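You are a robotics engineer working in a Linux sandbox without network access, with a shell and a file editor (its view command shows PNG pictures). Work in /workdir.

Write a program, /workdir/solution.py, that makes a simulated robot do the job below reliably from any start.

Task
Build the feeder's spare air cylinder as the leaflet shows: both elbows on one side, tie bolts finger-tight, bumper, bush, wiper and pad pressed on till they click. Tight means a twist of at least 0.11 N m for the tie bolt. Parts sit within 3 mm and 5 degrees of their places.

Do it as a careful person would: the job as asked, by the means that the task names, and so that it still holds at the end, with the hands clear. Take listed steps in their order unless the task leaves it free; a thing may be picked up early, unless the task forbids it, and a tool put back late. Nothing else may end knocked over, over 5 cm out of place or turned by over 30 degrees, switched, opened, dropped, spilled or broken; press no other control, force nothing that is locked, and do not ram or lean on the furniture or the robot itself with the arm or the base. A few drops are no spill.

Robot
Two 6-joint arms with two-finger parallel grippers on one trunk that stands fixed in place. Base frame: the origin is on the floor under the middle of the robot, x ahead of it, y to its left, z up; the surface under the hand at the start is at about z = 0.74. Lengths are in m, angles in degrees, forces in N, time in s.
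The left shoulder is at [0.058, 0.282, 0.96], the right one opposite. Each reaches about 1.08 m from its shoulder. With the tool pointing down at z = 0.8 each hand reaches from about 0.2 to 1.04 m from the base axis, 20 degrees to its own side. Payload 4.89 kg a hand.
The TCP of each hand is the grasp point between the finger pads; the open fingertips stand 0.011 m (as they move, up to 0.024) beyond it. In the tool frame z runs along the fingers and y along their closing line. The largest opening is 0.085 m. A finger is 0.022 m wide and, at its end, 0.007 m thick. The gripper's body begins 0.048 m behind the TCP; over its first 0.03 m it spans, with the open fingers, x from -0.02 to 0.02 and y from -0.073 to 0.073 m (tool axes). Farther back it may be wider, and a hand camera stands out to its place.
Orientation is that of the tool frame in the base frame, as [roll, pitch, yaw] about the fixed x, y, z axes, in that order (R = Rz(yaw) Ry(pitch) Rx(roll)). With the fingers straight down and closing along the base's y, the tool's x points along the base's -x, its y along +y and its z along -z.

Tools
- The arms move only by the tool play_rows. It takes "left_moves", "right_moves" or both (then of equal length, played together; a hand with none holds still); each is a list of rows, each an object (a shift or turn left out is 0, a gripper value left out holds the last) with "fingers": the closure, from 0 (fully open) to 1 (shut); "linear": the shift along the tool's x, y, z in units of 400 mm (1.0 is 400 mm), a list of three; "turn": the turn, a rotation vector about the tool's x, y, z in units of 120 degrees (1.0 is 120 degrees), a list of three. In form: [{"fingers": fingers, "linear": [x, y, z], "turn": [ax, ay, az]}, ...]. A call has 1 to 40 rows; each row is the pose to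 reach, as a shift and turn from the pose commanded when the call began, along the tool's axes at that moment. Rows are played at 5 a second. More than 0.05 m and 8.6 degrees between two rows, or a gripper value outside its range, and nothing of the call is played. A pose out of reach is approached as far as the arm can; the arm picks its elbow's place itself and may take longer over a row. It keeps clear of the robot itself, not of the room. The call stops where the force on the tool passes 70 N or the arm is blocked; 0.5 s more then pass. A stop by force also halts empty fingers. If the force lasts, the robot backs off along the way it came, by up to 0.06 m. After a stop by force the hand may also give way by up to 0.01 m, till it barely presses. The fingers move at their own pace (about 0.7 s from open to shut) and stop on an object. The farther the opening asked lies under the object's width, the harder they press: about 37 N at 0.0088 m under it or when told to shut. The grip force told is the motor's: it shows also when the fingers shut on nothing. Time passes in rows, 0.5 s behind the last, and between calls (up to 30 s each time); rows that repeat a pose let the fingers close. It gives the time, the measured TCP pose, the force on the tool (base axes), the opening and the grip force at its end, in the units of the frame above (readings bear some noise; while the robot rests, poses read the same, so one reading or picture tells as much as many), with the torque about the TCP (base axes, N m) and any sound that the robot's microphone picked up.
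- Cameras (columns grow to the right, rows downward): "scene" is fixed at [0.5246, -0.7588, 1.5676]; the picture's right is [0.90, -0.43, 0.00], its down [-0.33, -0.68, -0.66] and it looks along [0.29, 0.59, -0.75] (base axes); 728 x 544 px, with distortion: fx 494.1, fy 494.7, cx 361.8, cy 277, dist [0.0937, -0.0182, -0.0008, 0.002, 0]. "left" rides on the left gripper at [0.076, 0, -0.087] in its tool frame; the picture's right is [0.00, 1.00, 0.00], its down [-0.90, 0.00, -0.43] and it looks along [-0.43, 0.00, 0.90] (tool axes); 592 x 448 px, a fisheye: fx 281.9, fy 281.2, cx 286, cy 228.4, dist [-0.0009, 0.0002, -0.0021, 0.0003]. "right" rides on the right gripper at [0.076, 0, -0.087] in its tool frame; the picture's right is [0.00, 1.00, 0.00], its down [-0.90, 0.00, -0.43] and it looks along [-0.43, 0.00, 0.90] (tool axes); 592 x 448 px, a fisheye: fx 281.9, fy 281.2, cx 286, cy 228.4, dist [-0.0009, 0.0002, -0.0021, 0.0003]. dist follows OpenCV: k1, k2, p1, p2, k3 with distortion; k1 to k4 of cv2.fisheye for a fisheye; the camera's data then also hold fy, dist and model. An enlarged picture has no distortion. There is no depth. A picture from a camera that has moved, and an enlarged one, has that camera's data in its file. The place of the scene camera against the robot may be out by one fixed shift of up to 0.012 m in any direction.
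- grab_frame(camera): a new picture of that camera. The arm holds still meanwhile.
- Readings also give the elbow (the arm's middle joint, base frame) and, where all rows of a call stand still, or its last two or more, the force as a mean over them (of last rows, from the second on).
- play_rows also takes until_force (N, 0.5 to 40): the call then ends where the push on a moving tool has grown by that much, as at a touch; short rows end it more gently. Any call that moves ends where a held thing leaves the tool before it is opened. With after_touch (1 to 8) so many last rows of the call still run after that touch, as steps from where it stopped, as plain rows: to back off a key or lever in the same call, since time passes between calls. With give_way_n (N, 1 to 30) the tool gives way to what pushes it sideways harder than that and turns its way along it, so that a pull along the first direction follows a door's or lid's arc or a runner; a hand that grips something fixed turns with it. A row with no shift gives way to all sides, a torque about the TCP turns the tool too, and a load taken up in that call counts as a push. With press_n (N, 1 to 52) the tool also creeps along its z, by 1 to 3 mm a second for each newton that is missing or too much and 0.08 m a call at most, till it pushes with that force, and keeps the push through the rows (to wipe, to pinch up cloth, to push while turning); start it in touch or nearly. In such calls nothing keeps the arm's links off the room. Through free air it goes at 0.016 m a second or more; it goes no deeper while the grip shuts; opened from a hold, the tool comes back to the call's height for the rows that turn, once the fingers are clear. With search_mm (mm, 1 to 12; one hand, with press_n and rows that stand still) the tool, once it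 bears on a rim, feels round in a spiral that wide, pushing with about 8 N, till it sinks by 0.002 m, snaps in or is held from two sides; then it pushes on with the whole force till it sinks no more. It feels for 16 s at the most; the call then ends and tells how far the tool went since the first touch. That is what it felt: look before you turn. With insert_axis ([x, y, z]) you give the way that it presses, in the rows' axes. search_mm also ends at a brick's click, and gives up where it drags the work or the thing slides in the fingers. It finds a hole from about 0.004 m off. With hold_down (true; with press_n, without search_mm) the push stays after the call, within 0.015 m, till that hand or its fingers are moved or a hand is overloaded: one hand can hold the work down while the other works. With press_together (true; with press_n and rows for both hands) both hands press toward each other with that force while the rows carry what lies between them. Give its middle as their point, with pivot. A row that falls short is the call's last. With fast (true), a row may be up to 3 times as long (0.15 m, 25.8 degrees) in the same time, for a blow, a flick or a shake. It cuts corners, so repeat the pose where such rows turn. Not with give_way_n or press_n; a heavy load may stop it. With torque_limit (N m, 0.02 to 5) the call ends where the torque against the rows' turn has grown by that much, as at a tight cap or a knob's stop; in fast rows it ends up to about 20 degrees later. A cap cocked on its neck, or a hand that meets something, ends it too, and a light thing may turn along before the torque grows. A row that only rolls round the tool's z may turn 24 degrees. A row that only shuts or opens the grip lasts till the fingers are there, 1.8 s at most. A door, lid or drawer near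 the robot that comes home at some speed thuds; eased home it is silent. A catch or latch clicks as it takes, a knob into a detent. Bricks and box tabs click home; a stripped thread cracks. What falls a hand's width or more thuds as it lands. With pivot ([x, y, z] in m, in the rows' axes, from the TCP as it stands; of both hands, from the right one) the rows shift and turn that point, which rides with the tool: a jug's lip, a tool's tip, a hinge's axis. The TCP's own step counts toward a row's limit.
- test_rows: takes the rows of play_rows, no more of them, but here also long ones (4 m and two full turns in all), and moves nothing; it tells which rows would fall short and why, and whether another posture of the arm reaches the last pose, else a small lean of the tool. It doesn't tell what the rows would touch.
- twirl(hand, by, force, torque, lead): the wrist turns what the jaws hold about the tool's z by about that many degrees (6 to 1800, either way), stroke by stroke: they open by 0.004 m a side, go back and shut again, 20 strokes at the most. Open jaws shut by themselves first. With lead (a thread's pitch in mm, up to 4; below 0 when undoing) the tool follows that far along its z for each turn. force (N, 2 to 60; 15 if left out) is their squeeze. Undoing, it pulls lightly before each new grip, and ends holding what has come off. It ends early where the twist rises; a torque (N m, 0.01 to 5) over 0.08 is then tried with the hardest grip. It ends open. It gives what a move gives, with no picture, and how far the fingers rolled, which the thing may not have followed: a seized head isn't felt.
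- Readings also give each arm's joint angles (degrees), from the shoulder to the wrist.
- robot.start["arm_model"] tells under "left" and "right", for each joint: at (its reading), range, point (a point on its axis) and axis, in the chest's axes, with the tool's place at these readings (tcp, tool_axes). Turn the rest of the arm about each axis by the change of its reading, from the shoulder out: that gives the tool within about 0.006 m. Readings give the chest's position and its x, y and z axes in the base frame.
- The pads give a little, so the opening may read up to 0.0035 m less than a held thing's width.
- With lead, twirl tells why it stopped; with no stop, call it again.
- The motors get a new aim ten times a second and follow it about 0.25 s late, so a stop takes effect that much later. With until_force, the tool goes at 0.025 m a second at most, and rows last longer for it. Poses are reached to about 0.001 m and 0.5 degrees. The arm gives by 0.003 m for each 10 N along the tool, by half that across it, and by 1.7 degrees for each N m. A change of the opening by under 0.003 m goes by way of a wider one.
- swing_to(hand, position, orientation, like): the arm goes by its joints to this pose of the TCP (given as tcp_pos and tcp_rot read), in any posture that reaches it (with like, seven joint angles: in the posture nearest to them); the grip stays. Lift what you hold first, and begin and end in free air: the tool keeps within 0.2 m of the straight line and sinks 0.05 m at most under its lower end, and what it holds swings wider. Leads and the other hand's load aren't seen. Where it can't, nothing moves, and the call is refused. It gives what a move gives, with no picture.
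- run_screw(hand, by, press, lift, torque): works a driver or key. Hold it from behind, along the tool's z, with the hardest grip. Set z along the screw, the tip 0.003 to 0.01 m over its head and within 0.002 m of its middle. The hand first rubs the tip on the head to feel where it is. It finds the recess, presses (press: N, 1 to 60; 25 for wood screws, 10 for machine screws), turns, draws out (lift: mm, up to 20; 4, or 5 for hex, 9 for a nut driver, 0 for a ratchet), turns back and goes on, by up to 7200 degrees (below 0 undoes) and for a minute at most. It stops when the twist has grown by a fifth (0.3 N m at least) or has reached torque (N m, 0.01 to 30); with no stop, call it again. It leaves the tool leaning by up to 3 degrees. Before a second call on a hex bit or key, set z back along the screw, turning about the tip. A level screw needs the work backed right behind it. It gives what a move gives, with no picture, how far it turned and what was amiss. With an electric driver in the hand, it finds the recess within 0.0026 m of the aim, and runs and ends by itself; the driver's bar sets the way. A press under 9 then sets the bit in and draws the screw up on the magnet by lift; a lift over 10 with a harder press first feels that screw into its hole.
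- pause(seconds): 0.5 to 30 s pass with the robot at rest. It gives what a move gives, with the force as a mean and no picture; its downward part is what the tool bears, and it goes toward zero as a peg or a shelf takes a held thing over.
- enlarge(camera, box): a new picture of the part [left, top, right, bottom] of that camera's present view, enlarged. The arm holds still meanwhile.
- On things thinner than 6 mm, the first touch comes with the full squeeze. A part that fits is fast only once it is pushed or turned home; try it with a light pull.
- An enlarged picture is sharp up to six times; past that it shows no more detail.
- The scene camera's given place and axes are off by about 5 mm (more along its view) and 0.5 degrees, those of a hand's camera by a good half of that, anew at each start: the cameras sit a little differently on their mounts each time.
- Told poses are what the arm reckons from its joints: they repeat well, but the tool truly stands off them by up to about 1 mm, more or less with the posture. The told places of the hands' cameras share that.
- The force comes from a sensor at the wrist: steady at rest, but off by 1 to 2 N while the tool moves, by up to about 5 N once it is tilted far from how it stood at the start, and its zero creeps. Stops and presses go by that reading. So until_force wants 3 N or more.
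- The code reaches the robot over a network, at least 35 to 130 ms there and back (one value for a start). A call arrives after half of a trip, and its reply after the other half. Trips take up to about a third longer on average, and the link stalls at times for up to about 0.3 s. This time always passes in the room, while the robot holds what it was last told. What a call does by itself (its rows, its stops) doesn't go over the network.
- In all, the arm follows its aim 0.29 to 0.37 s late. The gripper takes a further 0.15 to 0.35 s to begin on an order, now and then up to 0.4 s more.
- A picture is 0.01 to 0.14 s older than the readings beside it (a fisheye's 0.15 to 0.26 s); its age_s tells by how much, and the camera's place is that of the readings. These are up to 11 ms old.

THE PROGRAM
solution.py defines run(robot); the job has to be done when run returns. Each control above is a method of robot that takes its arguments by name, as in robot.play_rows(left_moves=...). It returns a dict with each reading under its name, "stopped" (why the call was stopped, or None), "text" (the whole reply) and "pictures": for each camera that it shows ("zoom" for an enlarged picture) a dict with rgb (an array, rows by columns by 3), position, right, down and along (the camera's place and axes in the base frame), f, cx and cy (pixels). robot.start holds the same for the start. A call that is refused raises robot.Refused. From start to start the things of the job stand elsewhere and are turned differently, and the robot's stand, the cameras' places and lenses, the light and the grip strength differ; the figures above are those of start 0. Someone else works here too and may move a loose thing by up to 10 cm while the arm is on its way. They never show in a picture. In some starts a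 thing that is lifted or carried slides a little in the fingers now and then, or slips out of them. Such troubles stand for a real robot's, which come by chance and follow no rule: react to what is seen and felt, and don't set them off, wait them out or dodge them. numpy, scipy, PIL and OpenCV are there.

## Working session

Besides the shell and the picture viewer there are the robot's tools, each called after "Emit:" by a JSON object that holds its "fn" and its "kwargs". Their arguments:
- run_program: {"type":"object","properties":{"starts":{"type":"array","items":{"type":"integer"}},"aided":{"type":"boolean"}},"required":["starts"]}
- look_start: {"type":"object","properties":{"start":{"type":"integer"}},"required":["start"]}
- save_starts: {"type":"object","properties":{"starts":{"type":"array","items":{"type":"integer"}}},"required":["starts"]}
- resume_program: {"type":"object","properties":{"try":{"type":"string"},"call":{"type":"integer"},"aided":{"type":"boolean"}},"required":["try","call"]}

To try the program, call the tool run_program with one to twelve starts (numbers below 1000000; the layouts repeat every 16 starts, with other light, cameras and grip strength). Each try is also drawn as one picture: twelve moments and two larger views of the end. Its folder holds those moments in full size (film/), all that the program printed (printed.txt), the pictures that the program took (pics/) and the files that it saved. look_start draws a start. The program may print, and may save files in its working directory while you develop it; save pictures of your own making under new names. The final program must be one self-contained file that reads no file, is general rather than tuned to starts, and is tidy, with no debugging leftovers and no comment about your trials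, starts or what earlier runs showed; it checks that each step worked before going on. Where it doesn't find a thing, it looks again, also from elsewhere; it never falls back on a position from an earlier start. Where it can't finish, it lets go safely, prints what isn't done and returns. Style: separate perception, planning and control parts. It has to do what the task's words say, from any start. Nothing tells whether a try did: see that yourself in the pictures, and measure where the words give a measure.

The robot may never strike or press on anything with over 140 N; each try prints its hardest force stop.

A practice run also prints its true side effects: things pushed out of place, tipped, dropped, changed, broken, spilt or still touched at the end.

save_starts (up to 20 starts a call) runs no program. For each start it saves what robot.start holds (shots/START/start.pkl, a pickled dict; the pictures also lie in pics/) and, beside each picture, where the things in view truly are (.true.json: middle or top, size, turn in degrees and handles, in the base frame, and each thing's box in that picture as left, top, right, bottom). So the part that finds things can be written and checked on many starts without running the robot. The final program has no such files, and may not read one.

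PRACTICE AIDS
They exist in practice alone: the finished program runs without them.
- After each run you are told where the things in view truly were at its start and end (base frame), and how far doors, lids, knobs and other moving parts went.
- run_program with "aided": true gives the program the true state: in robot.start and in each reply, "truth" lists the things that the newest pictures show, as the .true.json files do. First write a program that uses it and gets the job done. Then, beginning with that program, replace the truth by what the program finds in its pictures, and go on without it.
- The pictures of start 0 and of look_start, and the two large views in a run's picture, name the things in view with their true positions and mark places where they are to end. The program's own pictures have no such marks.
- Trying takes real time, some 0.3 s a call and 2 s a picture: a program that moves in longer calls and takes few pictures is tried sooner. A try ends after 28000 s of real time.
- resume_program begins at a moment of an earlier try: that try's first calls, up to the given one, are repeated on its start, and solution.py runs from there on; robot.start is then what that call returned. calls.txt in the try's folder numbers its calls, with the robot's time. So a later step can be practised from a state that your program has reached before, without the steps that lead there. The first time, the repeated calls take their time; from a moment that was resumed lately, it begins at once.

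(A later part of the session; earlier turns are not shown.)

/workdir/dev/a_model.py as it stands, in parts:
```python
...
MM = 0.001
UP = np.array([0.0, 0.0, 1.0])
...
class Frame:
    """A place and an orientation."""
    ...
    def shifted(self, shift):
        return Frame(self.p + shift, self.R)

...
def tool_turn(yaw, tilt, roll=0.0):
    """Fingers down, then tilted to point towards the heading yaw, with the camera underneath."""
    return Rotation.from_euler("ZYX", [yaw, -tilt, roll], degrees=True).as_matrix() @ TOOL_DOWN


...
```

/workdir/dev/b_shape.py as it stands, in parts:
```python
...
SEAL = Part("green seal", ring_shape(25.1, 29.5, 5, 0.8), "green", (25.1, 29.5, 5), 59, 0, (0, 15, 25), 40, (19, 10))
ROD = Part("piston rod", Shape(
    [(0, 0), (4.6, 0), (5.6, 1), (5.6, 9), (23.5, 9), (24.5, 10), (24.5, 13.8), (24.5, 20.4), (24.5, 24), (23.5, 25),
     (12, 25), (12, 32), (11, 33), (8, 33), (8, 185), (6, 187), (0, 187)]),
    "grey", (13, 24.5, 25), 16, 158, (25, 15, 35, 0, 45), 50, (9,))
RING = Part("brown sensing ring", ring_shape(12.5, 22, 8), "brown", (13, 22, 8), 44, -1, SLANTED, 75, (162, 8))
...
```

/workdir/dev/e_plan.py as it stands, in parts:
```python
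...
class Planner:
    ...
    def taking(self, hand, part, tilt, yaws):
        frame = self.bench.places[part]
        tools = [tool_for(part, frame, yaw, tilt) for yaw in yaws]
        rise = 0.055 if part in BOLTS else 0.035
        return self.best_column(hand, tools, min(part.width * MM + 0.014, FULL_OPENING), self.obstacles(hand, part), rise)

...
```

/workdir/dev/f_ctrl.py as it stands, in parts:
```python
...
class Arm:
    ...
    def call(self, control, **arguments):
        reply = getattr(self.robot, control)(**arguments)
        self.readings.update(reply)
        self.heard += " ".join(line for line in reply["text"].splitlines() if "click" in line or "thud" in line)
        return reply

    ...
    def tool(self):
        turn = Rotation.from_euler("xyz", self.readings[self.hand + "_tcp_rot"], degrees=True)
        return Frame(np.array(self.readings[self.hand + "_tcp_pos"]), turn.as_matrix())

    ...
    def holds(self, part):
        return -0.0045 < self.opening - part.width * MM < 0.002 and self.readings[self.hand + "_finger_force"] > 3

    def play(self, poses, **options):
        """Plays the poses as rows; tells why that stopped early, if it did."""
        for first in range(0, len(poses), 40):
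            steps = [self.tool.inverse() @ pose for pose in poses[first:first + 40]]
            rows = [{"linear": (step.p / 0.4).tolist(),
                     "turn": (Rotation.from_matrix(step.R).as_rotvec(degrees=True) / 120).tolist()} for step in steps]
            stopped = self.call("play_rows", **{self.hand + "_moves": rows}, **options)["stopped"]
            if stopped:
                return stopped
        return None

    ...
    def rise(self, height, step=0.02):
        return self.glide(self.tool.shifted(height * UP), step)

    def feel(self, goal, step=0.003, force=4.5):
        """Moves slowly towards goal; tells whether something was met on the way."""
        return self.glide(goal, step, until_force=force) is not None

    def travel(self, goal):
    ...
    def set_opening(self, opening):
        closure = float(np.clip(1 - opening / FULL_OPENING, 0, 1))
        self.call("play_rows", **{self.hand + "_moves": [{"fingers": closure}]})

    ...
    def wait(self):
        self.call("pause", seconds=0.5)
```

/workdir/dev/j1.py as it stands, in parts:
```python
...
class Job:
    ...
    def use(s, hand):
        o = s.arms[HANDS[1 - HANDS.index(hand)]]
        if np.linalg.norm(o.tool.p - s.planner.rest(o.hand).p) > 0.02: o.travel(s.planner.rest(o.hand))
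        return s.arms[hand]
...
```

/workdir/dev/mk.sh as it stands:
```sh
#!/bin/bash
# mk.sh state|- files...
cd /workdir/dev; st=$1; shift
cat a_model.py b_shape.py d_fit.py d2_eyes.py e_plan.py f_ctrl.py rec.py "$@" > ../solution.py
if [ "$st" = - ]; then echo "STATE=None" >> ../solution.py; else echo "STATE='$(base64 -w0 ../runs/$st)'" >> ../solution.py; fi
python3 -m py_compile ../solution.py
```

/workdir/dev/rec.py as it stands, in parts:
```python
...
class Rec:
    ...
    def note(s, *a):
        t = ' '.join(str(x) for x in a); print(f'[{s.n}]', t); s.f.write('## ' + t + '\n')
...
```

```bash
cd /workdir && sed -n '/^34 /,$p' runs/007_start11/trace.txt | grep -v -e '^##' -e pause -e enlarge | sed 's/play_rows //; s/; the commanded.*//' | cut -c1-230
```

```text
34 {} l n=1 t=60.7 [0.4891, -0.0258, 0.7953] [179.9, 0.1, 59.9] F[-0.2, -0.1, -0.2] T[0.03, -0.05, 0.01] o=0.0464 g=0.1 
35 {'until_force': 4.5} l n=6 t=62.6 [0.4894, -0.0256, 0.7679] [-180.0, -0.4, 59.9] F[-0.3, -0.1, 0.5] T[0.03, -0.04, 0.03] o=0.0464 g=0.0 
36 {} l n=1 t=63.6 [0.4878, -0.0261, 0.7678] [-180.0, -0.4, 59.9] F[0.3, 0.0, 0.2] T[0.02, 0.05, 0.02] o=0.0464 g=0.0 
37 {} l n=1 t=64.5 [0.4893, -0.0256, 0.7666] [-180.0, -0.4, 59.9] F[0.1, 0.1, 0.3] T[-0.01, 0.01, 0.02] o=0.0464 g=0.2 
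38 {} l n=1 t=65.5 [0.4887, -0.0267, 0.7677] [-180.0, -0.4, 59.9] F[0.2, 0.0, 0.1] T[0.01, 0.02, 0.02] o=0.0464 g=0.1 
39 {} l n=1 t=66.4 [0.4886, -0.0251, 0.7679] [179.9, -0.4, 59.9] F[-0.1, -0.1, -0.1] T[0.02, -0.02, 0.02] o=0.0464 g=0.0 
40 {} l n=1 t=67.8 [0.4886, -0.025, 0.7673] [-179.8, -0.3, 59.9] F[0.0, 0.0, 0.0] T[0.0, 0.01, 0.03] o=0.0316 g=30.2 
43 {} l n=4 t=70.5 [0.4887, -0.025, 0.7973] [-179.8, -0.3, 59.9] F[0.0, 0.4, -0.1] T[-0.07, 0.0, -0.01] o=0.0316 g=30.4 
44 {} l n=17 t=74.8 [0.6248, -0.0398, 0.825] [-179.8, -0.2, 150.0] F[0.2, -0.1, 0.0] T[0.03, 0.04, 0.02] o=0.0316 g=29.7 
47 {'until_force': 4.5} l n=1 t=77.0 [0.623, -0.039, 0.821] [-179.8, -0.2, 150.0] F[0.2, -0.1, 0.1] T[0.04, 0.03, 0.03] o=0.0316 g=29.4 
48 {} l n=1 t=78.0 [0.6231, -0.0401, 0.8201] [-179.8, -0.2, 150.0] F[0.3, 0.0, 0.2] T[0.03, 0.05, 0.01] o=0.0316 g=29.4 
49 {} l n=1 t=79.0 [0.6232, -0.04, 0.8202] [-179.8, -0.2, 150.0] F[0.4, 0.0, 0.3] T[0.02, 0.06, 0.0] o=0.0316 g=29.8 
50 {} l n=1 t=79.9 [0.6238, -0.0388, 0.8212] [-179.8, -0.2, 150.0] F[0.2, -0.1, -0.1] T[0.03, 0.03, -0.01] o=0.0316 g=29.2 
51 {} l n=1 t=80.8 [0.6223, -0.0393, 0.8203] [-179.8, -0.2, 150.0] F[0.4, 0.0, -0.2] T[0.02, 0.05, 0.0] o=0.0316 g=29.7 
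52 {'until_force': 4.5} l n=3 t=82.2 [0.6229, -0.0394, 0.8169] [-179.8, -0.1, 150.0] F[1.2, -0.1, 0.2] T[-0.01, -0.02, 0.02] o=0.0316 g=29.5 stopped in row 3 (left hand): the force on the tool changed by as much as was asked
53 {} l n=1 t=83.5 [0.6229, -0.0394, 0.817] [-179.7, -0.6, 150.0] F[0.2, 0.0, 0.0] T[0.01, 0.02, 0.01] o=0.0376 g=0.0 
54 {} l n=3 t=84.9 [0.6227, -0.0392, 0.8668] [-179.7, -0.6, 150.0] F[0.2, 0.1, -0.4] T[0.0, 0.04, 0.01] o=0.0376 g=0.0 
57 {} l n=1 t=87.7 [0.6228, -0.0392, 0.8675] [-179.7, -0.6, 150.0] F[0.2, 0.0, -0.3] T[0.01, 0.04, 0.0] o=0.0736 g=0.1 
58 {} l n=12 t=90.9 [0.634, 0.3706, 0.8015] [-179.6, 0.2, -165.1] F[-0.1, -0.6, -0.1] T[0.1, -0.02, 0.02] o=0.0736 g=0.1 
61 {} l n=1 t=93.1 [0.6347, 0.3711, 0.8023] [-180.0, -0.2, -164.6] F[0.4, -0.4, 0.0] T[0.07, 0.05, 0.01] o=0.0736 g=0.1 
62 {'until_force': 4.5} l n=6 t=95.0 [0.6347, 0.371, 0.7769] [179.6, 0.1, -165.1] F[0.4, 0.0, 0.4] T[0.0, 0.06, 0.01] o=0.0736 g=0.0 
63 {} l n=1 t=96.0 [0.6347, 0.371, 0.7769] [179.6, 0.1, -165.1] F[0.3, 0.1, 0.3] T[0.0, 0.05, 0.01] o=0.0736 g=0.1 
64 {} l n=1 t=96.9 [0.6353, 0.3721, 0.7781] [179.6, 0.1, -165.1] F[-0.1, -0.2, 0.1] T[0.04, -0.01, 0.01] o=0.0736 g=0.0 
65 {} l n=1 t=97.9 [0.6347, 0.3713, 0.7769] [179.6, 0.1, -165.1] F[0.4, 0.1, -0.1] T[0.02, 0.08, 0.01] o=0.0736 g=0.0 
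66 {} l n=1 t=98.8 [0.6347, 0.3713, 0.7769] [179.6, 0.1, -165.1] F[0.3, 0.2, 0.2] T[-0.01, 0.06, 0.01] o=0.0736 g=0.0 
67 {} l n=1 t=100.9 [0.635, 0.3705, 0.7774] [179.6, 0.1, -165.1] F[0.2, -0.1, 0.2] T[0.0, 0.02, 0.0] o=0.0584 g=30.1 
70 {} l n=4 t=103.6 [0.6348, 0.3707, 0.7982] [179.5, 0.1, -165.1] F[0.4, -0.1, 0.2] T[0.04, 0.05, 0.02] o=0.0036 g=2.1 stopped in row 4 (left hand): the held thing left the tool
71 {} l n=15 t=107.4 [0.6247, -0.0409, 0.826] [179.4, 0.2, 149.9] F[0.1, 0.0, 0.5] T[0.02, 0.01, 0.04] o=0.0 g=24.5 
74 {'until_force': 4.5} l n=2 t=110.2 [0.6277, -0.0411, 0.823] [179.8, 0.0, 149.9] F[0.0, -0.1, 0.6] T[0.02, -0.02, 0.02] o=0.0 g=24.0 stopped in row 2 (left hand): the force on the tool changed by as much as was asked
75 {'until_force': 4.5} l n=7 t=111.3 [0.6276, -0.0411, 0.823] [179.8, 0.0, 149.9] F[0.0, -0.2, 0.9] T[0.02, -0.03, 0.0] o=0.0 g=24.0 stopped in row 3 (left hand): the force on the tool changed by as much as was asked
76 {} l n=1 t=113.0 [0.6275, -0.0411, 0.823] [179.8, 0.0, 149.9] F[-0.2, -0.3, -0.1] T[0.06, -0.04, 0.02] o=0.0652 g=0.2 
77 {} l n=3 t=114.4 [0.6274, -0.0407, 0.8728] [179.8, 0.0, 149.9] F[0.0, -0.1, -0.4] T[0.02, 0.01, 0.0] o=0.0652 g=0.0 
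80 {} l n=1 t=117.3 [0.6274, -0.0407, 0.8729] [179.8, 0.0, 149.9] F[-0.2, 0.0, -0.2] T[0.02, -0.02, 0.01] o=0.0304 g=0.1 
81 {} l n=8 t=119.9 [0.745, -0.0357, 0.9739] [-179.9, 25.1, 150.0] F[-1.3, -0.2, -0.5] T[0.05, -0.18, 0.05] o=0.0304 g=0.1 
84 {} l n=1 t=122.3 [0.7459, -0.0358, 0.9735] [-179.9, 25.1, 150.0] F[-1.4, -0.5, -0.7] T[0.1, -0.2, 0.07] o=0.0304 g=0.0 
85 {'until_force': 4.5} l n=10 t=125.0 [0.7453, -0.0359, 0.925] [179.6, 25.1, 150.3] F[-0.9, -0.4, -0.1] T[0.08, -0.1, 0.06] o=0.03 g=0.1 
86 {} l n=1 t=126.0 [0.7455, -0.0355, 0.9249] [-179.9, 24.6, 150.0] F[-0.6, -0.6, -0.5] T[0.13, -0.1, 0.06] o=0.03 g=0.1 
87 {} l n=1 t=127.3 [0.7455, -0.0355, 0.9249] [-179.9, 24.6, 150.0] F[-0.8, -0.7, -0.4] T[0.15, -0.15, 0.08] o=0.0156 g=30.3 
90 {} l n=3 t=129.9 [0.7458, -0.0352, 0.9542] [-179.8, 24.6, 150.0] F[-0.9, -0.7, -1.0] T[0.1, -0.15, 0.05] o=0.0 g=23.0 
91 {} l n=8 t=130.7 [0.746, -0.0352, 0.9541] [-179.9, 24.6, 150.0] F[-0.8, -0.3, -0.4] T[0.07, -0.09, 0.05] o=0.0 g=23.0 stopped in row 1 (left hand): the held thing left the tool
```

```bash
cd /workdir/dev && cat > m1.py <<'EOF'
def main(job, dump):
    arm = job.use('left'); note = job.robot.note; b = job.bench
    arm.travel(Frame(np.array([0.6,0.1,0.95]), tool_turn(-30,45)))
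    cmd = arm.tool; errs=[]
    def step(d, n=1, tail=0, **k):
        nonlocal cmd
        d = np.array(d)*MM; l = cmd.R.T@d
        arm.call('play_rows', left_moves=[{'linear':list(l*min(i+1,n)/n/0.4)} for i in range(n+tail)], **k)
        cmd = cmd.shifted(d)
        print(d*1000, n, tail, k, (arm.tool.p-cmd.p)*1000, Rotation.from_matrix(arm.tool.R@cmd.R.T).as_rotvec(degrees=True))
    for d in ([0,0,0],[.3,0,0],[.3,0,0],[.3,0,0],[.3,0,0],[-.3,0,0],[-.3,0,0],[-.3,0,0],[0,.4,0],[0,.4,0],[0,.4,0],[0,-.4,0],[0,-.4,0]): step(d)
    step([0,0,0],1,8)
    step([0,0,-20],4); step([0,0,-20],4); step([0,0,-20],4,4); step([0,0,-20],4,until_force=5); step([.5,0,-5],2); step([-.5,0,-5],2); step([0,.5,-5],2);step([0,-.5,-5],2); step([0,0,100],4,2); step([0,0,-100],10,2); step([0,0,100],4,2)
    for part, tilt in ((SEAL,0),(ROD,25),(RING,45)):
        take = job.planner.taking('left', part, tilt, job.planner.YAWS)
        arm.set_opening(take.opening)
        arm.travel(take.tool.shifted(0.05*UP))
        for k in range(3):
            arm.feel(take.tool, 0.005); arm.set_opening(0); f0=arm.force
            r = arm.rise(0.04, 0.01); arm.wait()
            note(part.name, r, arm.opening, arm.force-f0)
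            if not arm.holds(part) and part is ROD: break
            if arm.holds(part): arm.feel(take.tool, 0.005)
            arm.set_opening(take.opening)
        arm.rise(0.06)
    job.robot.grab_frame(camera='scene')
EOF
./mk.sh 007_start11/state28.pkl j1.py m1.py
```

```text
(no output)
```

Emit:
{"fn": "resume_program", "kwargs": {"try": "007_start11", "call": 28, "aided": true}}

```text
start 11: the program ran to its end; ended at 194 s after 89 calls; force stops 0; side effects: none; picture: runs/008_start11/film.png
truly, at the start (base frame, m): green seal middle [0.635, 0.371, 0.76], turned -94.0 degrees; black cushion middle [0.488, -0.026, 0.746], turned -112.0 degrees; piston rod middle [0.748, -0.037, 0.833], turned -94.0 degrees; brown sensing ring middle [0.629, 0.291, 0.762], turned -94.0 degrees; white stop tube middle [0.513, 0.293, 0.751], turned -148.0 degrees; barrel middle [0.505, -0.117, 0.795], turned -73.0 degrees; front cap middle [0.689, -0.415, 0.761], turned 16.0 degrees; orange bumper middle [0.623, 0.221, 0.762], turned -94.0 degrees; flanged bush middle [0.603, -0.228, 0.754], turned 31.0 degrees; blue wiper middle [0.619, 0.161, 0.762], turned -94.0 degrees; red pusher pad middle [0.45, -0.281, 0.751], turned 6.0 degrees; tie bolt middle [0.712, -0.192, 0.831], turned -56.0 degrees; tie bolt middle [0.737, -0.23, 0.831], turned -56.0 degrees; tie bolt middle [0.762, -0.267, 0.831], turned -56.0 degrees; tie bolt middle [0.787, -0.304, 0.831], turned -56.0 degrees; peg board middle [0.627, 0.271, 0.751], turned -94.0 degrees
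truly, at the end (base frame, m): green seal middle [0.634, 0.376, 0.761], turned -92.0 degrees; black cushion middle [0.488, -0.026, 0.746], turned -112.0 degrees; piston rod middle [0.749, -0.035, 0.833], turned -95.0 degrees; brown sensing ring middle [0.63, 0.291, 0.762], turned -94.0 degrees; white stop tube middle [0.513, 0.293, 0.751], turned -148.0 degrees; barrel middle [0.505, -0.117, 0.795], turned -73.0 degrees; front cap middle [0.689, -0.415, 0.761], turned 16.0 degrees; orange bumper middle [0.624, 0.224, 0.762], turned -94.0 degrees; flanged bush middle [0.603, -0.228, 0.754], turned 31.0 degrees; blue wiper middle [0.62, 0.172, 0.761], turned -95.0 degrees; red pusher pad middle [0.45, -0.281, 0.751], turned 6.0 degrees; tie bolt middle [0.712, -0.192, 0.831], turned -56.0 degrees; tie bolt middle [0.737, -0.23, 0.831], turned -56.0 degrees; tie bolt middle [0.762, -0.267, 0.831], turned -56.0 degrees; tie bolt middle [0.787, -0.304, 0.831], turned -56.0 degrees; peg board middle [0.628, 0.273, 0.751], turned -95.0 degrees
[0. 0. 0.] 1 0 {} [ 0.3  0.  -0.2] [-0.05 -0.09  0.  ]
[0.3 0.  0. ] 1 0 {} [ 0.   0.  -0.1] [-0.05 -0.09  0.  ]
[0.3 0.  0. ] 1 0 {} [ 0.5 -0.3 -0.2] [-0.05 -0.09  0.  ]
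[0.3 0.  0. ] 1 0 {} [ 0.2 -0.2 -0.1] [-0.05 -0.09  0.  ]
[0.3 0.  0. ] 1 0 {} [-0.1 -0.2 -0.1] [-0.05 -0.09  0.  ]
[-0.3  0.   0. ] 1 0 {} [ 0.2 -0.2 -0.1] [-0.05 -0.09  0.  ]
[-0.3  0.   0. ] 1 0 {} [ 0.5 -0.2 -0.1] [-0.05 -0.09  0.  ]
[-0.3  0.   0. ] 1 0 {} [ 0.8 -0.2 -0.1] [-0.05 -0.09  0.  ]
[0.  0.4 0. ] 1 0 {} [ 0.  -0.2 -0.1] [-0.05 -0.09  0.  ]
[0.  0.4 0. ] 1 0 {} [ 0.2 -0.1 -0.1] [-0.05 -0.09  0.  ]
[0.  0.4 0. ] 1 0 {} [ 0.4 -0.3 -0.2] [-0.05 -0.09  0.  ]
[ 0.  -0.4  0. ] 1 0 {} [ 0.4  0.1 -0.2] [-0.05 -0.09  0.  ]
[ 0.  -0.4  0. ] 1 0 {} [ 0.  -0.1 -0.1] [-0.05 -0.09  0.  ]
[0. 0. 0.] 1 8 {} [ 0.  -0.1 -0.1] [-0.05 -0.09  0.  ]
[  0.   0. -20.] 4 0 {} [ 0.  -0.4  0.4] [-0.05 -0.09  0.  ]
[  0.   0. -20.] 4 0 {} [ 0.1 -0.1  0.7] [-0.05 -0.09  0.  ]
[  0.   0. -20.] 4 4 {} [0.2 0.  0.8] [-0.05 -0.09  0.  ]
[  0.   0. -20.] 4 0 {'until_force': 5} [ 0.  -0.1  0.7] [-0.05 -0.09  0.  ]
[ 0.5  0.  -5. ] 2 0 {} [ 0.5 -0.6  1. ] [-0.05 -0.09  0.  ]
[-0.5  0.  -5. ] 2 0 {} [ 0.5 -0.1  0.6] [-0.11 -0.05 -0.07]
[ 0.   0.5 -5. ] 2 0 {} [ 0.3 -0.6  1. ] [-0.05 -0.09  0.  ]
[ 0.  -0.5 -5. ] 2 0 {} [ 0.1 -0.3  0.3] [-0.11 -0.05 -0.07]
[  0.   0. 100.] 4 2 {} [-0.1  0.1  0.5] [-0.05 -0.09  0.  ]
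[   0.    0. -100.] 10 2 {} [-0.3 -0.4  0.4] [-0.11 -0.05 -0.07]
[  0.   0. 100.] 4 2 {} [ 0.5 -0.7  0.5] [-0.05 -0.09  0.  ]
[62] green seal stopped in row 4 (left hand): the held thing left the tool; the commanded pose is now the measured one 0.0 [ 0.1 -0.3 -0.2]
[67] green seal None 0.0464 [ 0.6 -1.1 -7. ]
[72] green seal stopped in row 5 (left hand): the held thing left the tool; the commanded pose is now the measured one 0.0 [ 1.8  0.6 -8.5]
[80] piston rod None 0.0156 [-0.2  0.1 -4.3]
[86] piston rod None 0.0156 [-0.1 -0.3 -4.3]
[92] piston rod None 0.0156 [-0.1  0.5 -3.5]
[101] brown sensing ring None 0.0432 [ 0.4  0.  -1.3]
[107] brown sensing ring None 0.0432 [-0.4 -0.1 -0.8]
[113] brown sensing ring None 0.0432 [ 0.1 -0.1 -1.2]
```

```bash
cd /workdir && sed -n '/^58 /,/^74 /p' runs/008_start11/trace.txt | grep -v -e '^##' -e pause -e enlarge | sed 's/play_rows //; s/; the commanded.*//; s/T\[[^]]*\]//' | cut -c1-200; cat > dev/show.py <<'EOF'
import sys,pickle,cv2,numpy as np
run=sys.argv[1]; w=int(sys.argv[2]); ns=[int(a) for a in sys.argv[3:]]
L=pickle.load(open(f'/workdir/runs/{run}/log.pkl','rb'))
ims=[]
for l in L:
    if l['n'] in ns or (len(ns)==2 and ns[1]<0 and ns[0]<=l['n']<=-ns[1]):
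        i=cv2.imdecode(l['jpg'],1)[...,::-1]; i=(255*(i/255.)**0.8).astype(np.uint8)
        if l['cam']!='scene': i=i[::-1,::-1]
        i=cv2.resize(i,(w,w),interpolation=cv2.INTER_AREA); cv2.putText(i,str(l['n']),(3,16),0,0.55,(0,255,255),1); ims.append(i)
cols=min(len(ims),max(1,1800//w))
while len(ims)%cols: ims.append(ims[0]*0)
cv2.imwrite('/workdir/pics/m.png',np.vstack([np.hstack(ims[i:i+cols]) for i in range(0,len(ims),cols)]))
EOF
python3 dev/show.py 007_start11 440 42 46 69 89
```

```text
58 {} l n=11 t=92.8 [0.6346, 0.3712, 0.8266] [-180.0, -0.4, -165.0] F[0.1, -0.1, 0.2]  o=0.0732 g=0.1 
59 {'until_force': 4.5} l n=10 t=95.5 [0.6343, 0.3708, 0.7777] [179.9, 0.3, -165.0] F[0.1, 0.0, 0.3]  o=0.0732 g=0.1 
60 {} l n=1 t=97.8 [0.6343, 0.3708, 0.7776] [179.9, 0.3, -165.0] F[0.1, 0.1, 0.6]  o=0.0584 g=30.2 
61 {} l n=5 t=99.1 [0.6348, 0.3712, 0.7932] [179.9, 0.4, -165.0] F[0.0, -0.3, -0.2]  o=0.0 g=21.8 stopped in row 4 (left hand): the held thing left the tool
63 {} l n=1 t=102.0 [0.6346, 0.3711, 0.7933] [179.9, 0.4, -165.0] F[0.0, -0.2, 0.2]  o=0.0732 g=0.1 
64 {'until_force': 4.5} l n=4 t=103.5 [0.6348, 0.3713, 0.7775] [-179.7, 0.1, -165.0] F[0.4, 0.0, 0.7]  o=0.0732 g=0.0 
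65 {} l n=1 t=105.9 [0.6349, 0.371, 0.7794] [-180.0, 0.1, -164.9] F[-0.4, 1.0, 4.6]  o=0.0464 g=29.2 
66 {} l n=5 t=107.7 [0.6347, 0.3712, 0.8176] [179.8, 0.0, -165.0] F[-0.2, -0.1, -2.3]  o=0.0464 g=29.3 
68 {} l n=1 t=110.3 [0.6348, 0.3711, 0.8176] [179.8, 0.0, -165.0] F[0.1, -0.2, -0.2]  o=0.0736 g=0.0 
69 {'until_force': 4.5} l n=9 t=112.9 [0.6348, 0.3705, 0.7772] [-179.8, 0.0, -165.0] F[0.3, -0.5, 0.2]  o=0.0736 g=0.1 
70 {} l n=1 t=115.1 [0.6354, 0.3708, 0.7795] [180.0, 0.2, -164.9] F[-1.8, -0.7, 8.3]  o=0.0464 g=29.3 
71 {} l n=5 t=117.5 [0.635, 0.3705, 0.8172] [-179.8, 0.0, -165.0] F[0.1, 0.1, -0.3]  o=0.0 g=24.4 stopped in row 5 (left hand): the held thing left the tool
73 {} l n=1 t=120.3 [0.635, 0.3705, 0.8172] [-179.8, 0.0, -165.0] F[0.1, 0.3, -0.1]  o=0.0736 g=0.0 
74 {} l n=3 t=121.7 [0.635, 0.3705, 0.8773] [-179.7, 0.1, -165.0] F[0.2, 0.1, 0.0]  o=0.0736 g=0.1 
```

View /workdir/pics/m.png

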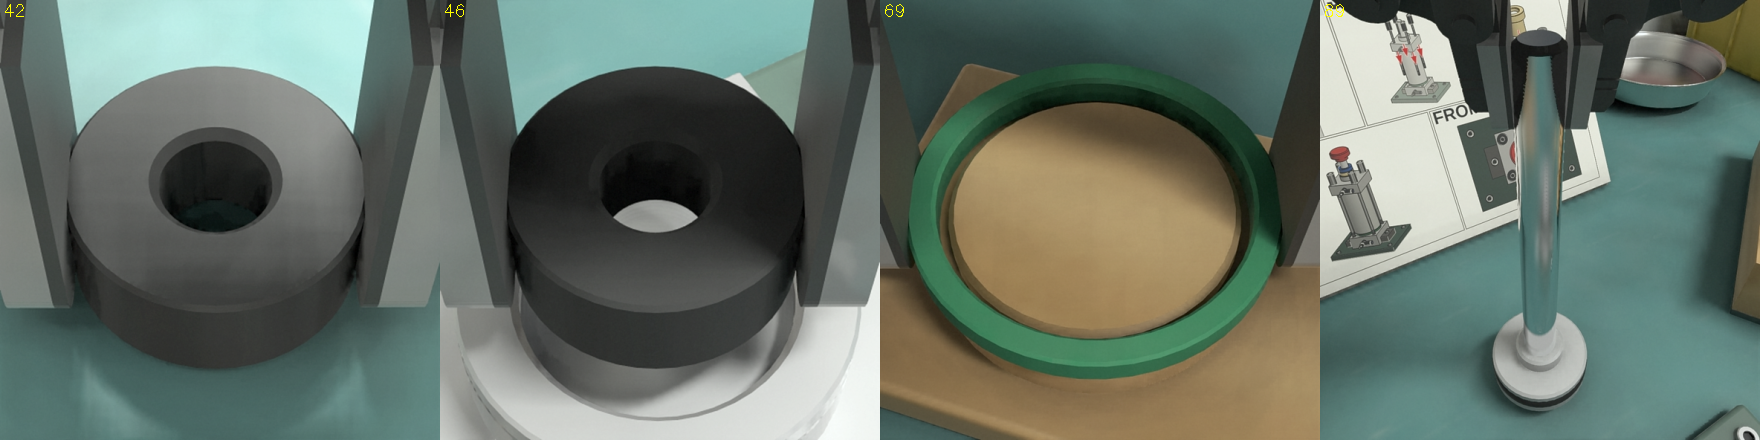

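```bash
cd /workdir; ls; ls dev runs; wc -l dev/*.py; cat dev/mk.sh
```

```text
__pycache__
dev
pics
runs
shots
solution.py
start0
dev:
a_model.py
b_shape.py
base.py
cam.py
d2_eyes.py
d_fit.py
dbg.py
e1.py
e2.py
e3.py
e_plan.py
f_ctrl.py
g.py
j1.py
lay.py
m1.py
mk.sh
mont.py
rec.py
show.py
t1.py
t2.py

runs:
002_start0
003_start0
004_start0
005_start11
006_start11
007_start11
008_start11
   91 dev/a_model.py
  176 dev/b_shape.py
   52 dev/base.py
   19 dev/cam.py
   47 dev/d2_eyes.py
  182 dev/d_fit.py
   34 dev/dbg.py
   15 dev/e1.py
   27 dev/e2.py
   31 dev/e3.py
  250 dev/e_plan.py
   96 dev/f_ctrl.py
   12 dev/g.py
  120 dev/j1.py
   15 dev/lay.py
   26 dev/m1.py
    7 dev/mont.py
   33 dev/rec.py
   12 dev/show.py
   29 dev/t1.py
   23 dev/t2.py
 1297 total
#!/bin/bash
# mk.sh state|- files...
cd /workdir/dev; st=$1; shift
cat a_model.py b_shape.py d_fit.py d2_eyes.py e_plan.py f_ctrl.py rec.py "$@" > ../solution.py
if [ "$st" = - ]; then echo "STATE=None" >> ../solution.py; else echo "STATE='$(base64 -w0 ../runs/$st)'" >> ../solution.py; fi
python3 -m py_compile ../solution.py
```

```bash
cd /workdir/dev; cat a_model.py b_shape.py
```

```text
"""Builds the spare air cylinder on its fixture, step by step as the leaflet shows.

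Parts: geometry (shapes of things and of the robot), perception, planning, control, job.
Lengths are in metres and angles in degrees unless a name or a table says otherwise.
"""
from dataclasses import dataclass, replace

import cv2
import numpy as np
from scipy import ndimage
from scipy.spatial.transform import Rotation

# ======================================================================================
# Geometry
# ======================================================================================

MM = 0.001
UP = np.array([0.0, 0.0, 1.0])
TOOL_DOWN = np.diag([-1.0, 1.0, -1.0])
HANDS = ("left", "right")
FULL_OPENING = 0.085
CAMERA_PLACE = np.array([0.076, 0.0, -0.087])
CAMERA_LOOK = np.array([-0.43, 0.0, 0.903])


def unit(v):
    return v / (np.linalg.norm(v, axis=-1, keepdims=True) + 1e-12)


def about_z(angle):
    c, s = np.cos(np.radians(angle)), np.sin(np.radians(angle))
    return np.array([[c, -s, 0.0], [s, c, 0.0], [0.0, 0.0, 1.0]])


def angle_between(a, b):
    return float(np.degrees(np.arccos(np.clip(unit(a) @ unit(b), -1, 1))))


def wrapped(angle, period=360.0):
    return (angle + period / 2) % period - period / 2


@dataclass(frozen=True)
class Frame:
    """A place and an orientation."""
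    p: np.ndarray
    R: np.ndarray

    def __matmul__(self, other):
        return Frame(self.p + self.R @ other.p, self.R @ other.R)

    def inverse(self):
        return Frame(-self.R.T @ self.p, self.R.T)

    def to_world(self, points):
        return points @ self.R.T + self.p

    def to_local(self, points):
        return (points - self.p) @ self.R

    def shifted(self, shift):
        return Frame(self.p + shift, self.R)

    def nudged(self, step):
        """Shifted by step[:3] and turned by step[3:] (radians), along its own axes."""
        return self @ Frame(np.asarray(step[:3]), Rotation.from_rotvec(step[3:]).as_matrix())

    @property
    def axis(self):
        return self.R[:, 2]

    @property
    def lean(self):
        return angle_between(self.axis, UP)

    @property
    def heading(self):
        return float(np.degrees(np.arctan2(self.R[1, 0], self.R[0, 0])))


def upright(place, heading=0.0):
    return Frame(np.array(place, float), about_z(heading))


def tool_turn(yaw, tilt, roll=0.0):
    """Fingers down, then tilted to point towards the heading yaw, with the camera underneath."""
    return Rotation.from_euler("ZYX", [yaw, -tilt, roll], degrees=True).as_matrix() @ TOOL_DOWN


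def tool_angles(R):
    return Rotation.from_matrix(R @ TOOL_DOWN).as_euler("ZYX", degrees=True) * [1, -1, 1]


def in_boxes(points, boxes):
    inside = np.zeros(points.shape[:-1], bool)
    for box in boxes:
        inside |= ((points > box[:, 0]) & (points < box[:, 1])).all(-1)
    return inside


def box_surface(box, spacing):
    ticks = [np.linspace(low, high, int((high - low) / spacing) + 2) for low, high in box]
    grid = np.stack(np.meshgrid(*ticks), -1).reshape(-1, 3)
    return grid[~in_boxes(grid, [box + np.array([1e-6, -1e-6])])]


class Shape:
    """A thing as a turned profile (r, z; anticlockwise) and boxes, given in mm.

    Its origin is the middle of its foot. The first box is an end cap's square body; holes
    (x, y, z, r) are circles on faces that look up.
    """

    def __init__(self, profile, boxes=(), holes=()):
        self.profile = np.array(profile, float) * MM
        self.boxes = np.array(boxes, float).reshape(-1, 3, 2) * MM
        self.radius, self.height = self.profile.max(0)
        self.section = np.zeros((int(self.height / 1e-4) + 3, int(self.radius / 1e-4) + 3), np.uint8)
        cv2.fillPoly(self.section, [np.round(self.profile / 1e-4).astype(np.int32)], 1)
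        self.section = cv2.erode(self.section, np.ones((3, 3), np.uint8))
        sides = list(zip(self.profile, np.roll(self.profile, -1, axis=0)))
        self.walls = [(a[0], a[1], b[1]) for a, b in sides if a[0] == b[0] and b[1] - a[1] > 2 * MM]
        edges = list(self._rims()) + list(self._box_edges()) + list(self._holes(holes))
        self.edges = [np.vstack(column) for column in zip(*edges)]
        skin = [self._circle(r, z, int(r / (0.6 * MM)) + 1)[0] for a, b in sides
                for r, z in np.linspace(a, b, int(np.linalg.norm(b - a) / (5 * MM)) + 1, endpoint=False)
                if np.linalg.norm(b - a) > 1.5 * MM]
        self.skin = np.vstack(skin + [box_surface(box, 6 * MM) for box in self.boxes])
        self.span = np.hypot(self.skin[:, 0], self.skin[:, 1]).max()

    @staticmethod
    def _circle(r, z, count):
        a = np.linspace(0, 2 * np.pi, count, endpoint=False)
        outward = np.c_[np.cos(a), np.sin(a), 0 * a]
        return r * outward + z * UP, outward

    def _rims(self):
        """Edges as (points, tangents, normals of the face on one side, normals of the other)."""
        normals = unit(np.roll(self.profile, -1, axis=0) - self.profile)[:, ::-1] * [1, -1]
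        for (r, z), before, after in zip(self.profile, np.roll(normals, 1, axis=0), normals):
            if r > 0:
                points, out = self._circle(r, z, int(14 + 2 * r / MM))
                yield points, np.cross(UP, out), before[0] * out + before[1] * UP, after[0] * out + after[1] * UP

    def _holes(self, holes):
        for x, y, z, r in np.array(holes, float).reshape(-1, 4) * MM:
            points, out = self._circle(r, z, 24)
            yield points + [x, y, 0], np.cross(UP, out), 0 * out + UP, 0 * out - UP

    def _box_edges(self):
        for (_, half), _, (low, high) in self.boxes[:1]:
            for side in range(4):
                out, along, _ = about_z(90 * side).T
                run = np.linspace(-0.94, 0.94, 24)[:, None] * half * along
                rise = np.linspace(low + 2 * MM, high - 2 * MM, 8)[:, None] * UP
                for points, *directions in ((half * out + run + high * UP, along, out, UP),
                                            (half * out + run + low * UP, along, out, -UP),
                                            (half * (out + along) + rise, UP, out, along)):
                    yield (points, *(0 * points + d for d in directions))

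    def contains(self, points):
        r = np.round(np.hypot(points[..., 0], points[..., 1]) / 1e-4).astype(int)
        z = np.round(points[..., 2] / 1e-4).astype(int)
        rows, columns = self.section.shape
        inside = (z >= 0) & (self.section[np.clip(z, 0, rows - 1), np.minimum(r, columns - 1)] > 0)
        return inside | in_boxes(points, self.boxes)

    def outline(self, eye):
        """Points and tangents of the edges that face eye, and which of them are contours."""
        points, tangents, first, second = self.edges
        facing = [((eye - points) * normals).sum(1) > 0 for normals in (first, second)]
        shown = facing[0] | facing[1]
        found = [(points[shown], tangents[shown], (facing[0] ^ facing[1])[shown])]
        away, bearing = np.hypot(eye[0], eye[1]), np.arctan2(eye[1], eye[0])
        for r, low, high in self.walls:
            if away > 1.5 * r:
                z = np.linspace(low + 0.5 * MM, high - 0.5 * MM, int(np.clip((high - low) / MM, 4, 70)))
                for a in (bearing - np.arccos(r / away), bearing + np.arccos(r / away)):
                    line = np.c_[r * np.cos(a) + 0 * z, r * np.sin(a) + 0 * z, z]
                    found.append((line, 0 * line + UP, np.ones(len(z), bool)))
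        return [np.concatenate(column) for column in zip(*found)]


def ring_shape(inner, outer, height, lead=1.0, edge=0.4):
    return Shape([(inner + lead, 0), (outer - edge, 0), (outer, edge), (outer, height - edge),
                  (outer - edge, height), (inner + lead, height), (inner, height - lead), (inner, lead)])


BOLT_PLACES = [(24, 24), (24, -24), (-24, 24), (-24, -24)]

FIXTURE = Shape(
    [(0, 40), (24.6, 40), (24.6, 49), (23.6, 50), (17.5, 50), (16.5, 49), (16.5, 47), (0, 47)],
    boxes=[(-33, 33, -33, 33, 12, 40), (-55, 55, -76, 76, 0, 12), (-18, 18, -49, 49, 12, 26),
           (-62, -33, -6, 6, 21, 33), (-47, -37, -26, 0, 22, 32)],
    holes=[(x, y, 40, 4.0) for x, y in BOLT_PLACES])


@dataclass(frozen=True, eq=False)
class Part:
    """A part of the cylinder. Heights are in mm: seat over the bench, the others over its foot."""
    name: str
    shape: Shape
    colour: str
    face: tuple        # inner radius, outer radius and height of the face that shows from above
    width: float       # across the place where it is gripped
    grip: float        # height of the fingers' lowest point
    tilts: tuple       # tilts of the hand that keep it clear of the rod, best first
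    seat: float        # height of its foot when fitted
    mouths: tuple      # heights over the seat at which it enters a close fit, highest first
    clicks: bool = False


ANY_TILT, SLANTED = (0, 15, 25, 35), (45, 41, 49)

CUSHION = Part("black cushion", ring_shape(6, 16, 12), "black", (7, 16, 12), 32, 4, ANY_TILT, 47, (3,))
SEAL = Part("green seal", ring_shape(25.1, 29.5, 5, 0.8), "green", (25.1, 29.5, 5), 59, 0, (0, 15, 25), 40, (19, 10))
ROD = Part("piston rod", Shape(
    [(0, 0), (4.6, 0), (5.6, 1), (5.6, 9), (23.5, 9), (24.5, 10), (24.5, 13.8), (24.5, 20.4), (24.5, 24), (23.5, 25),
     (12, 25), (12, 32), (11, 33), (8, 33), (8, 185), (6, 187), (0, 187)]),
    "grey", (13, 24.5, 25), 16, 158, (25, 15, 35, 0, 45), 50, (9,))
RING = Part("brown sensing ring", ring_shape(12.5, 22, 8), "brown", (13, 22, 8), 44, -1, SLANTED, 75, (162, 8))
BUMPER = Part("orange bumper", ring_shape(8.4, 20, 8), "orange", (9, 20, 8), 40, -1, SLANTED, 83, (154,), True)
TUBE = Part("white stop tube", ring_shape(8.5, 13.5, 22), "white", (9, 13.5, 22), 27, 3, SLANTED, 91, (146,))
BARREL = Part("barrel", ring_shape(25, 28.5, 110, 1.2), "grey", (25, 28.5, 110), 57, 76, SLANTED, 45, (192, 30, 5))
CAP = Part("front cap", Shape(
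    [(12.4, 0), (23.6, 0), (24.6, 1), (24.6, 8), (16, 9), (16, 30), (16, 41.6), (15.6, 42), (12.4, 42), (11.4, 41),
     (11.4, 1)],
    boxes=[(-33, 33, -33, 33, 8, 30), (-62, -33, -6, 6, 13, 25), (-47, -37, -26, 0, 14, 24)],
    holes=[(x, y, 30, 3.8) for x, y in BOLT_PLACES]),
    "grey", (12, 16, 42), 66, 9, (45, 41, 49, 37), 147, (90, 8))
BOLTS = [Part(f"tie bolt {k + 1}", Shape(
    [(0, 0), (2.4, 0), (3, 0.6), (3, 144), (7.5, 144), (7.5, 170), (2.7, 170), (2.7, 166), (0, 166)]),
    "black", (0, 7.5, 170), 15, 153, (15, 25, 0, 35, 45), 33, (144, 7)) for k in range(4)]
BUSH = Part("flanged bush", Shape(
    [(9.3, 0), (10.4, 0), (11, 0.6), (11, 22), (14.8, 22), (14.8, 28.5), (14.3, 29), (9.3, 29), (8.4, 28), (8.4, 1)]),
    "brass", (9, 14.8, 29), 29.6, 22.5, ANY_TILT, 167, (70, 22), True)
WIPER = Part("blue wiper", ring_shape(8.3, 14.5, 8), "blue", (9, 14.5, 8), 29, 1, ANY_TILT, 196, (41,), True)
PAD = Part("red pusher pad", Shape(
    [(9.4, 0), (13, 0), (13, 10.5), (20, 10.5), (20, 20), (18, 22), (0, 22), (0, 10), (8.4, 10), (8.4, 1)]),
    "red", (0, 20, 21), 40, 9, ANY_TILT, 227, (10,), True)

LEAFLET_ORDER = [CUSHION, SEAL, ROD, RING, BUMPER, TUBE, BARREL, CAP, *BOLTS, BUSH, WIPER, PAD]
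ON_PEGS = (SEAL, RING, BUMPER, WIPER)
PEG_HEIGHT, HOLDER_FLOOR, HOLDER_HEIGHT = 0.018, 0.006, 0.05


def fingertip(opening):
    """How far the fingertips stand beyond the TCP."""
    return np.sqrt(0.0572 ** 2 - (opening / 2 - 0.0055) ** 2) - 0.0329


class Gripper:
    """The fingers and their links at one opening, as boxes in the tool frame."""

    def __init__(self, opening, margin=0.0):
        w, tip = opening / 2, fingertip(opening)
        finger = np.array([[(-0.011, 0.011), (w, w + 0.0075), (tip - 0.038, tip)],
                           [(-0.011, 0.011), (w + 0.007, w + 0.014), (tip - 0.042, tip - 0.006)],
                           [(-0.0195, 0.0195), (w, w + 0.032), (tip - 0.058, tip - 0.039)],
                           [(-0.0195, 0.0195), (0.5 * w + 0.005, 0.061 + 0.3 * w), (-0.055, tip - 0.058)],
                           [(-0.0195, 0.0195), (-0.001, 0.065 + 0.2 * w), (-0.1, -0.048)]])
        other = finger.copy()
        other[:, 1] = -finger[:, 1, ::-1]
        self.boxes = np.vstack([finger, other]) + np.array([-margin, margin])

    def contains(self, points):
        return in_boxes(points, self.boxes)
```

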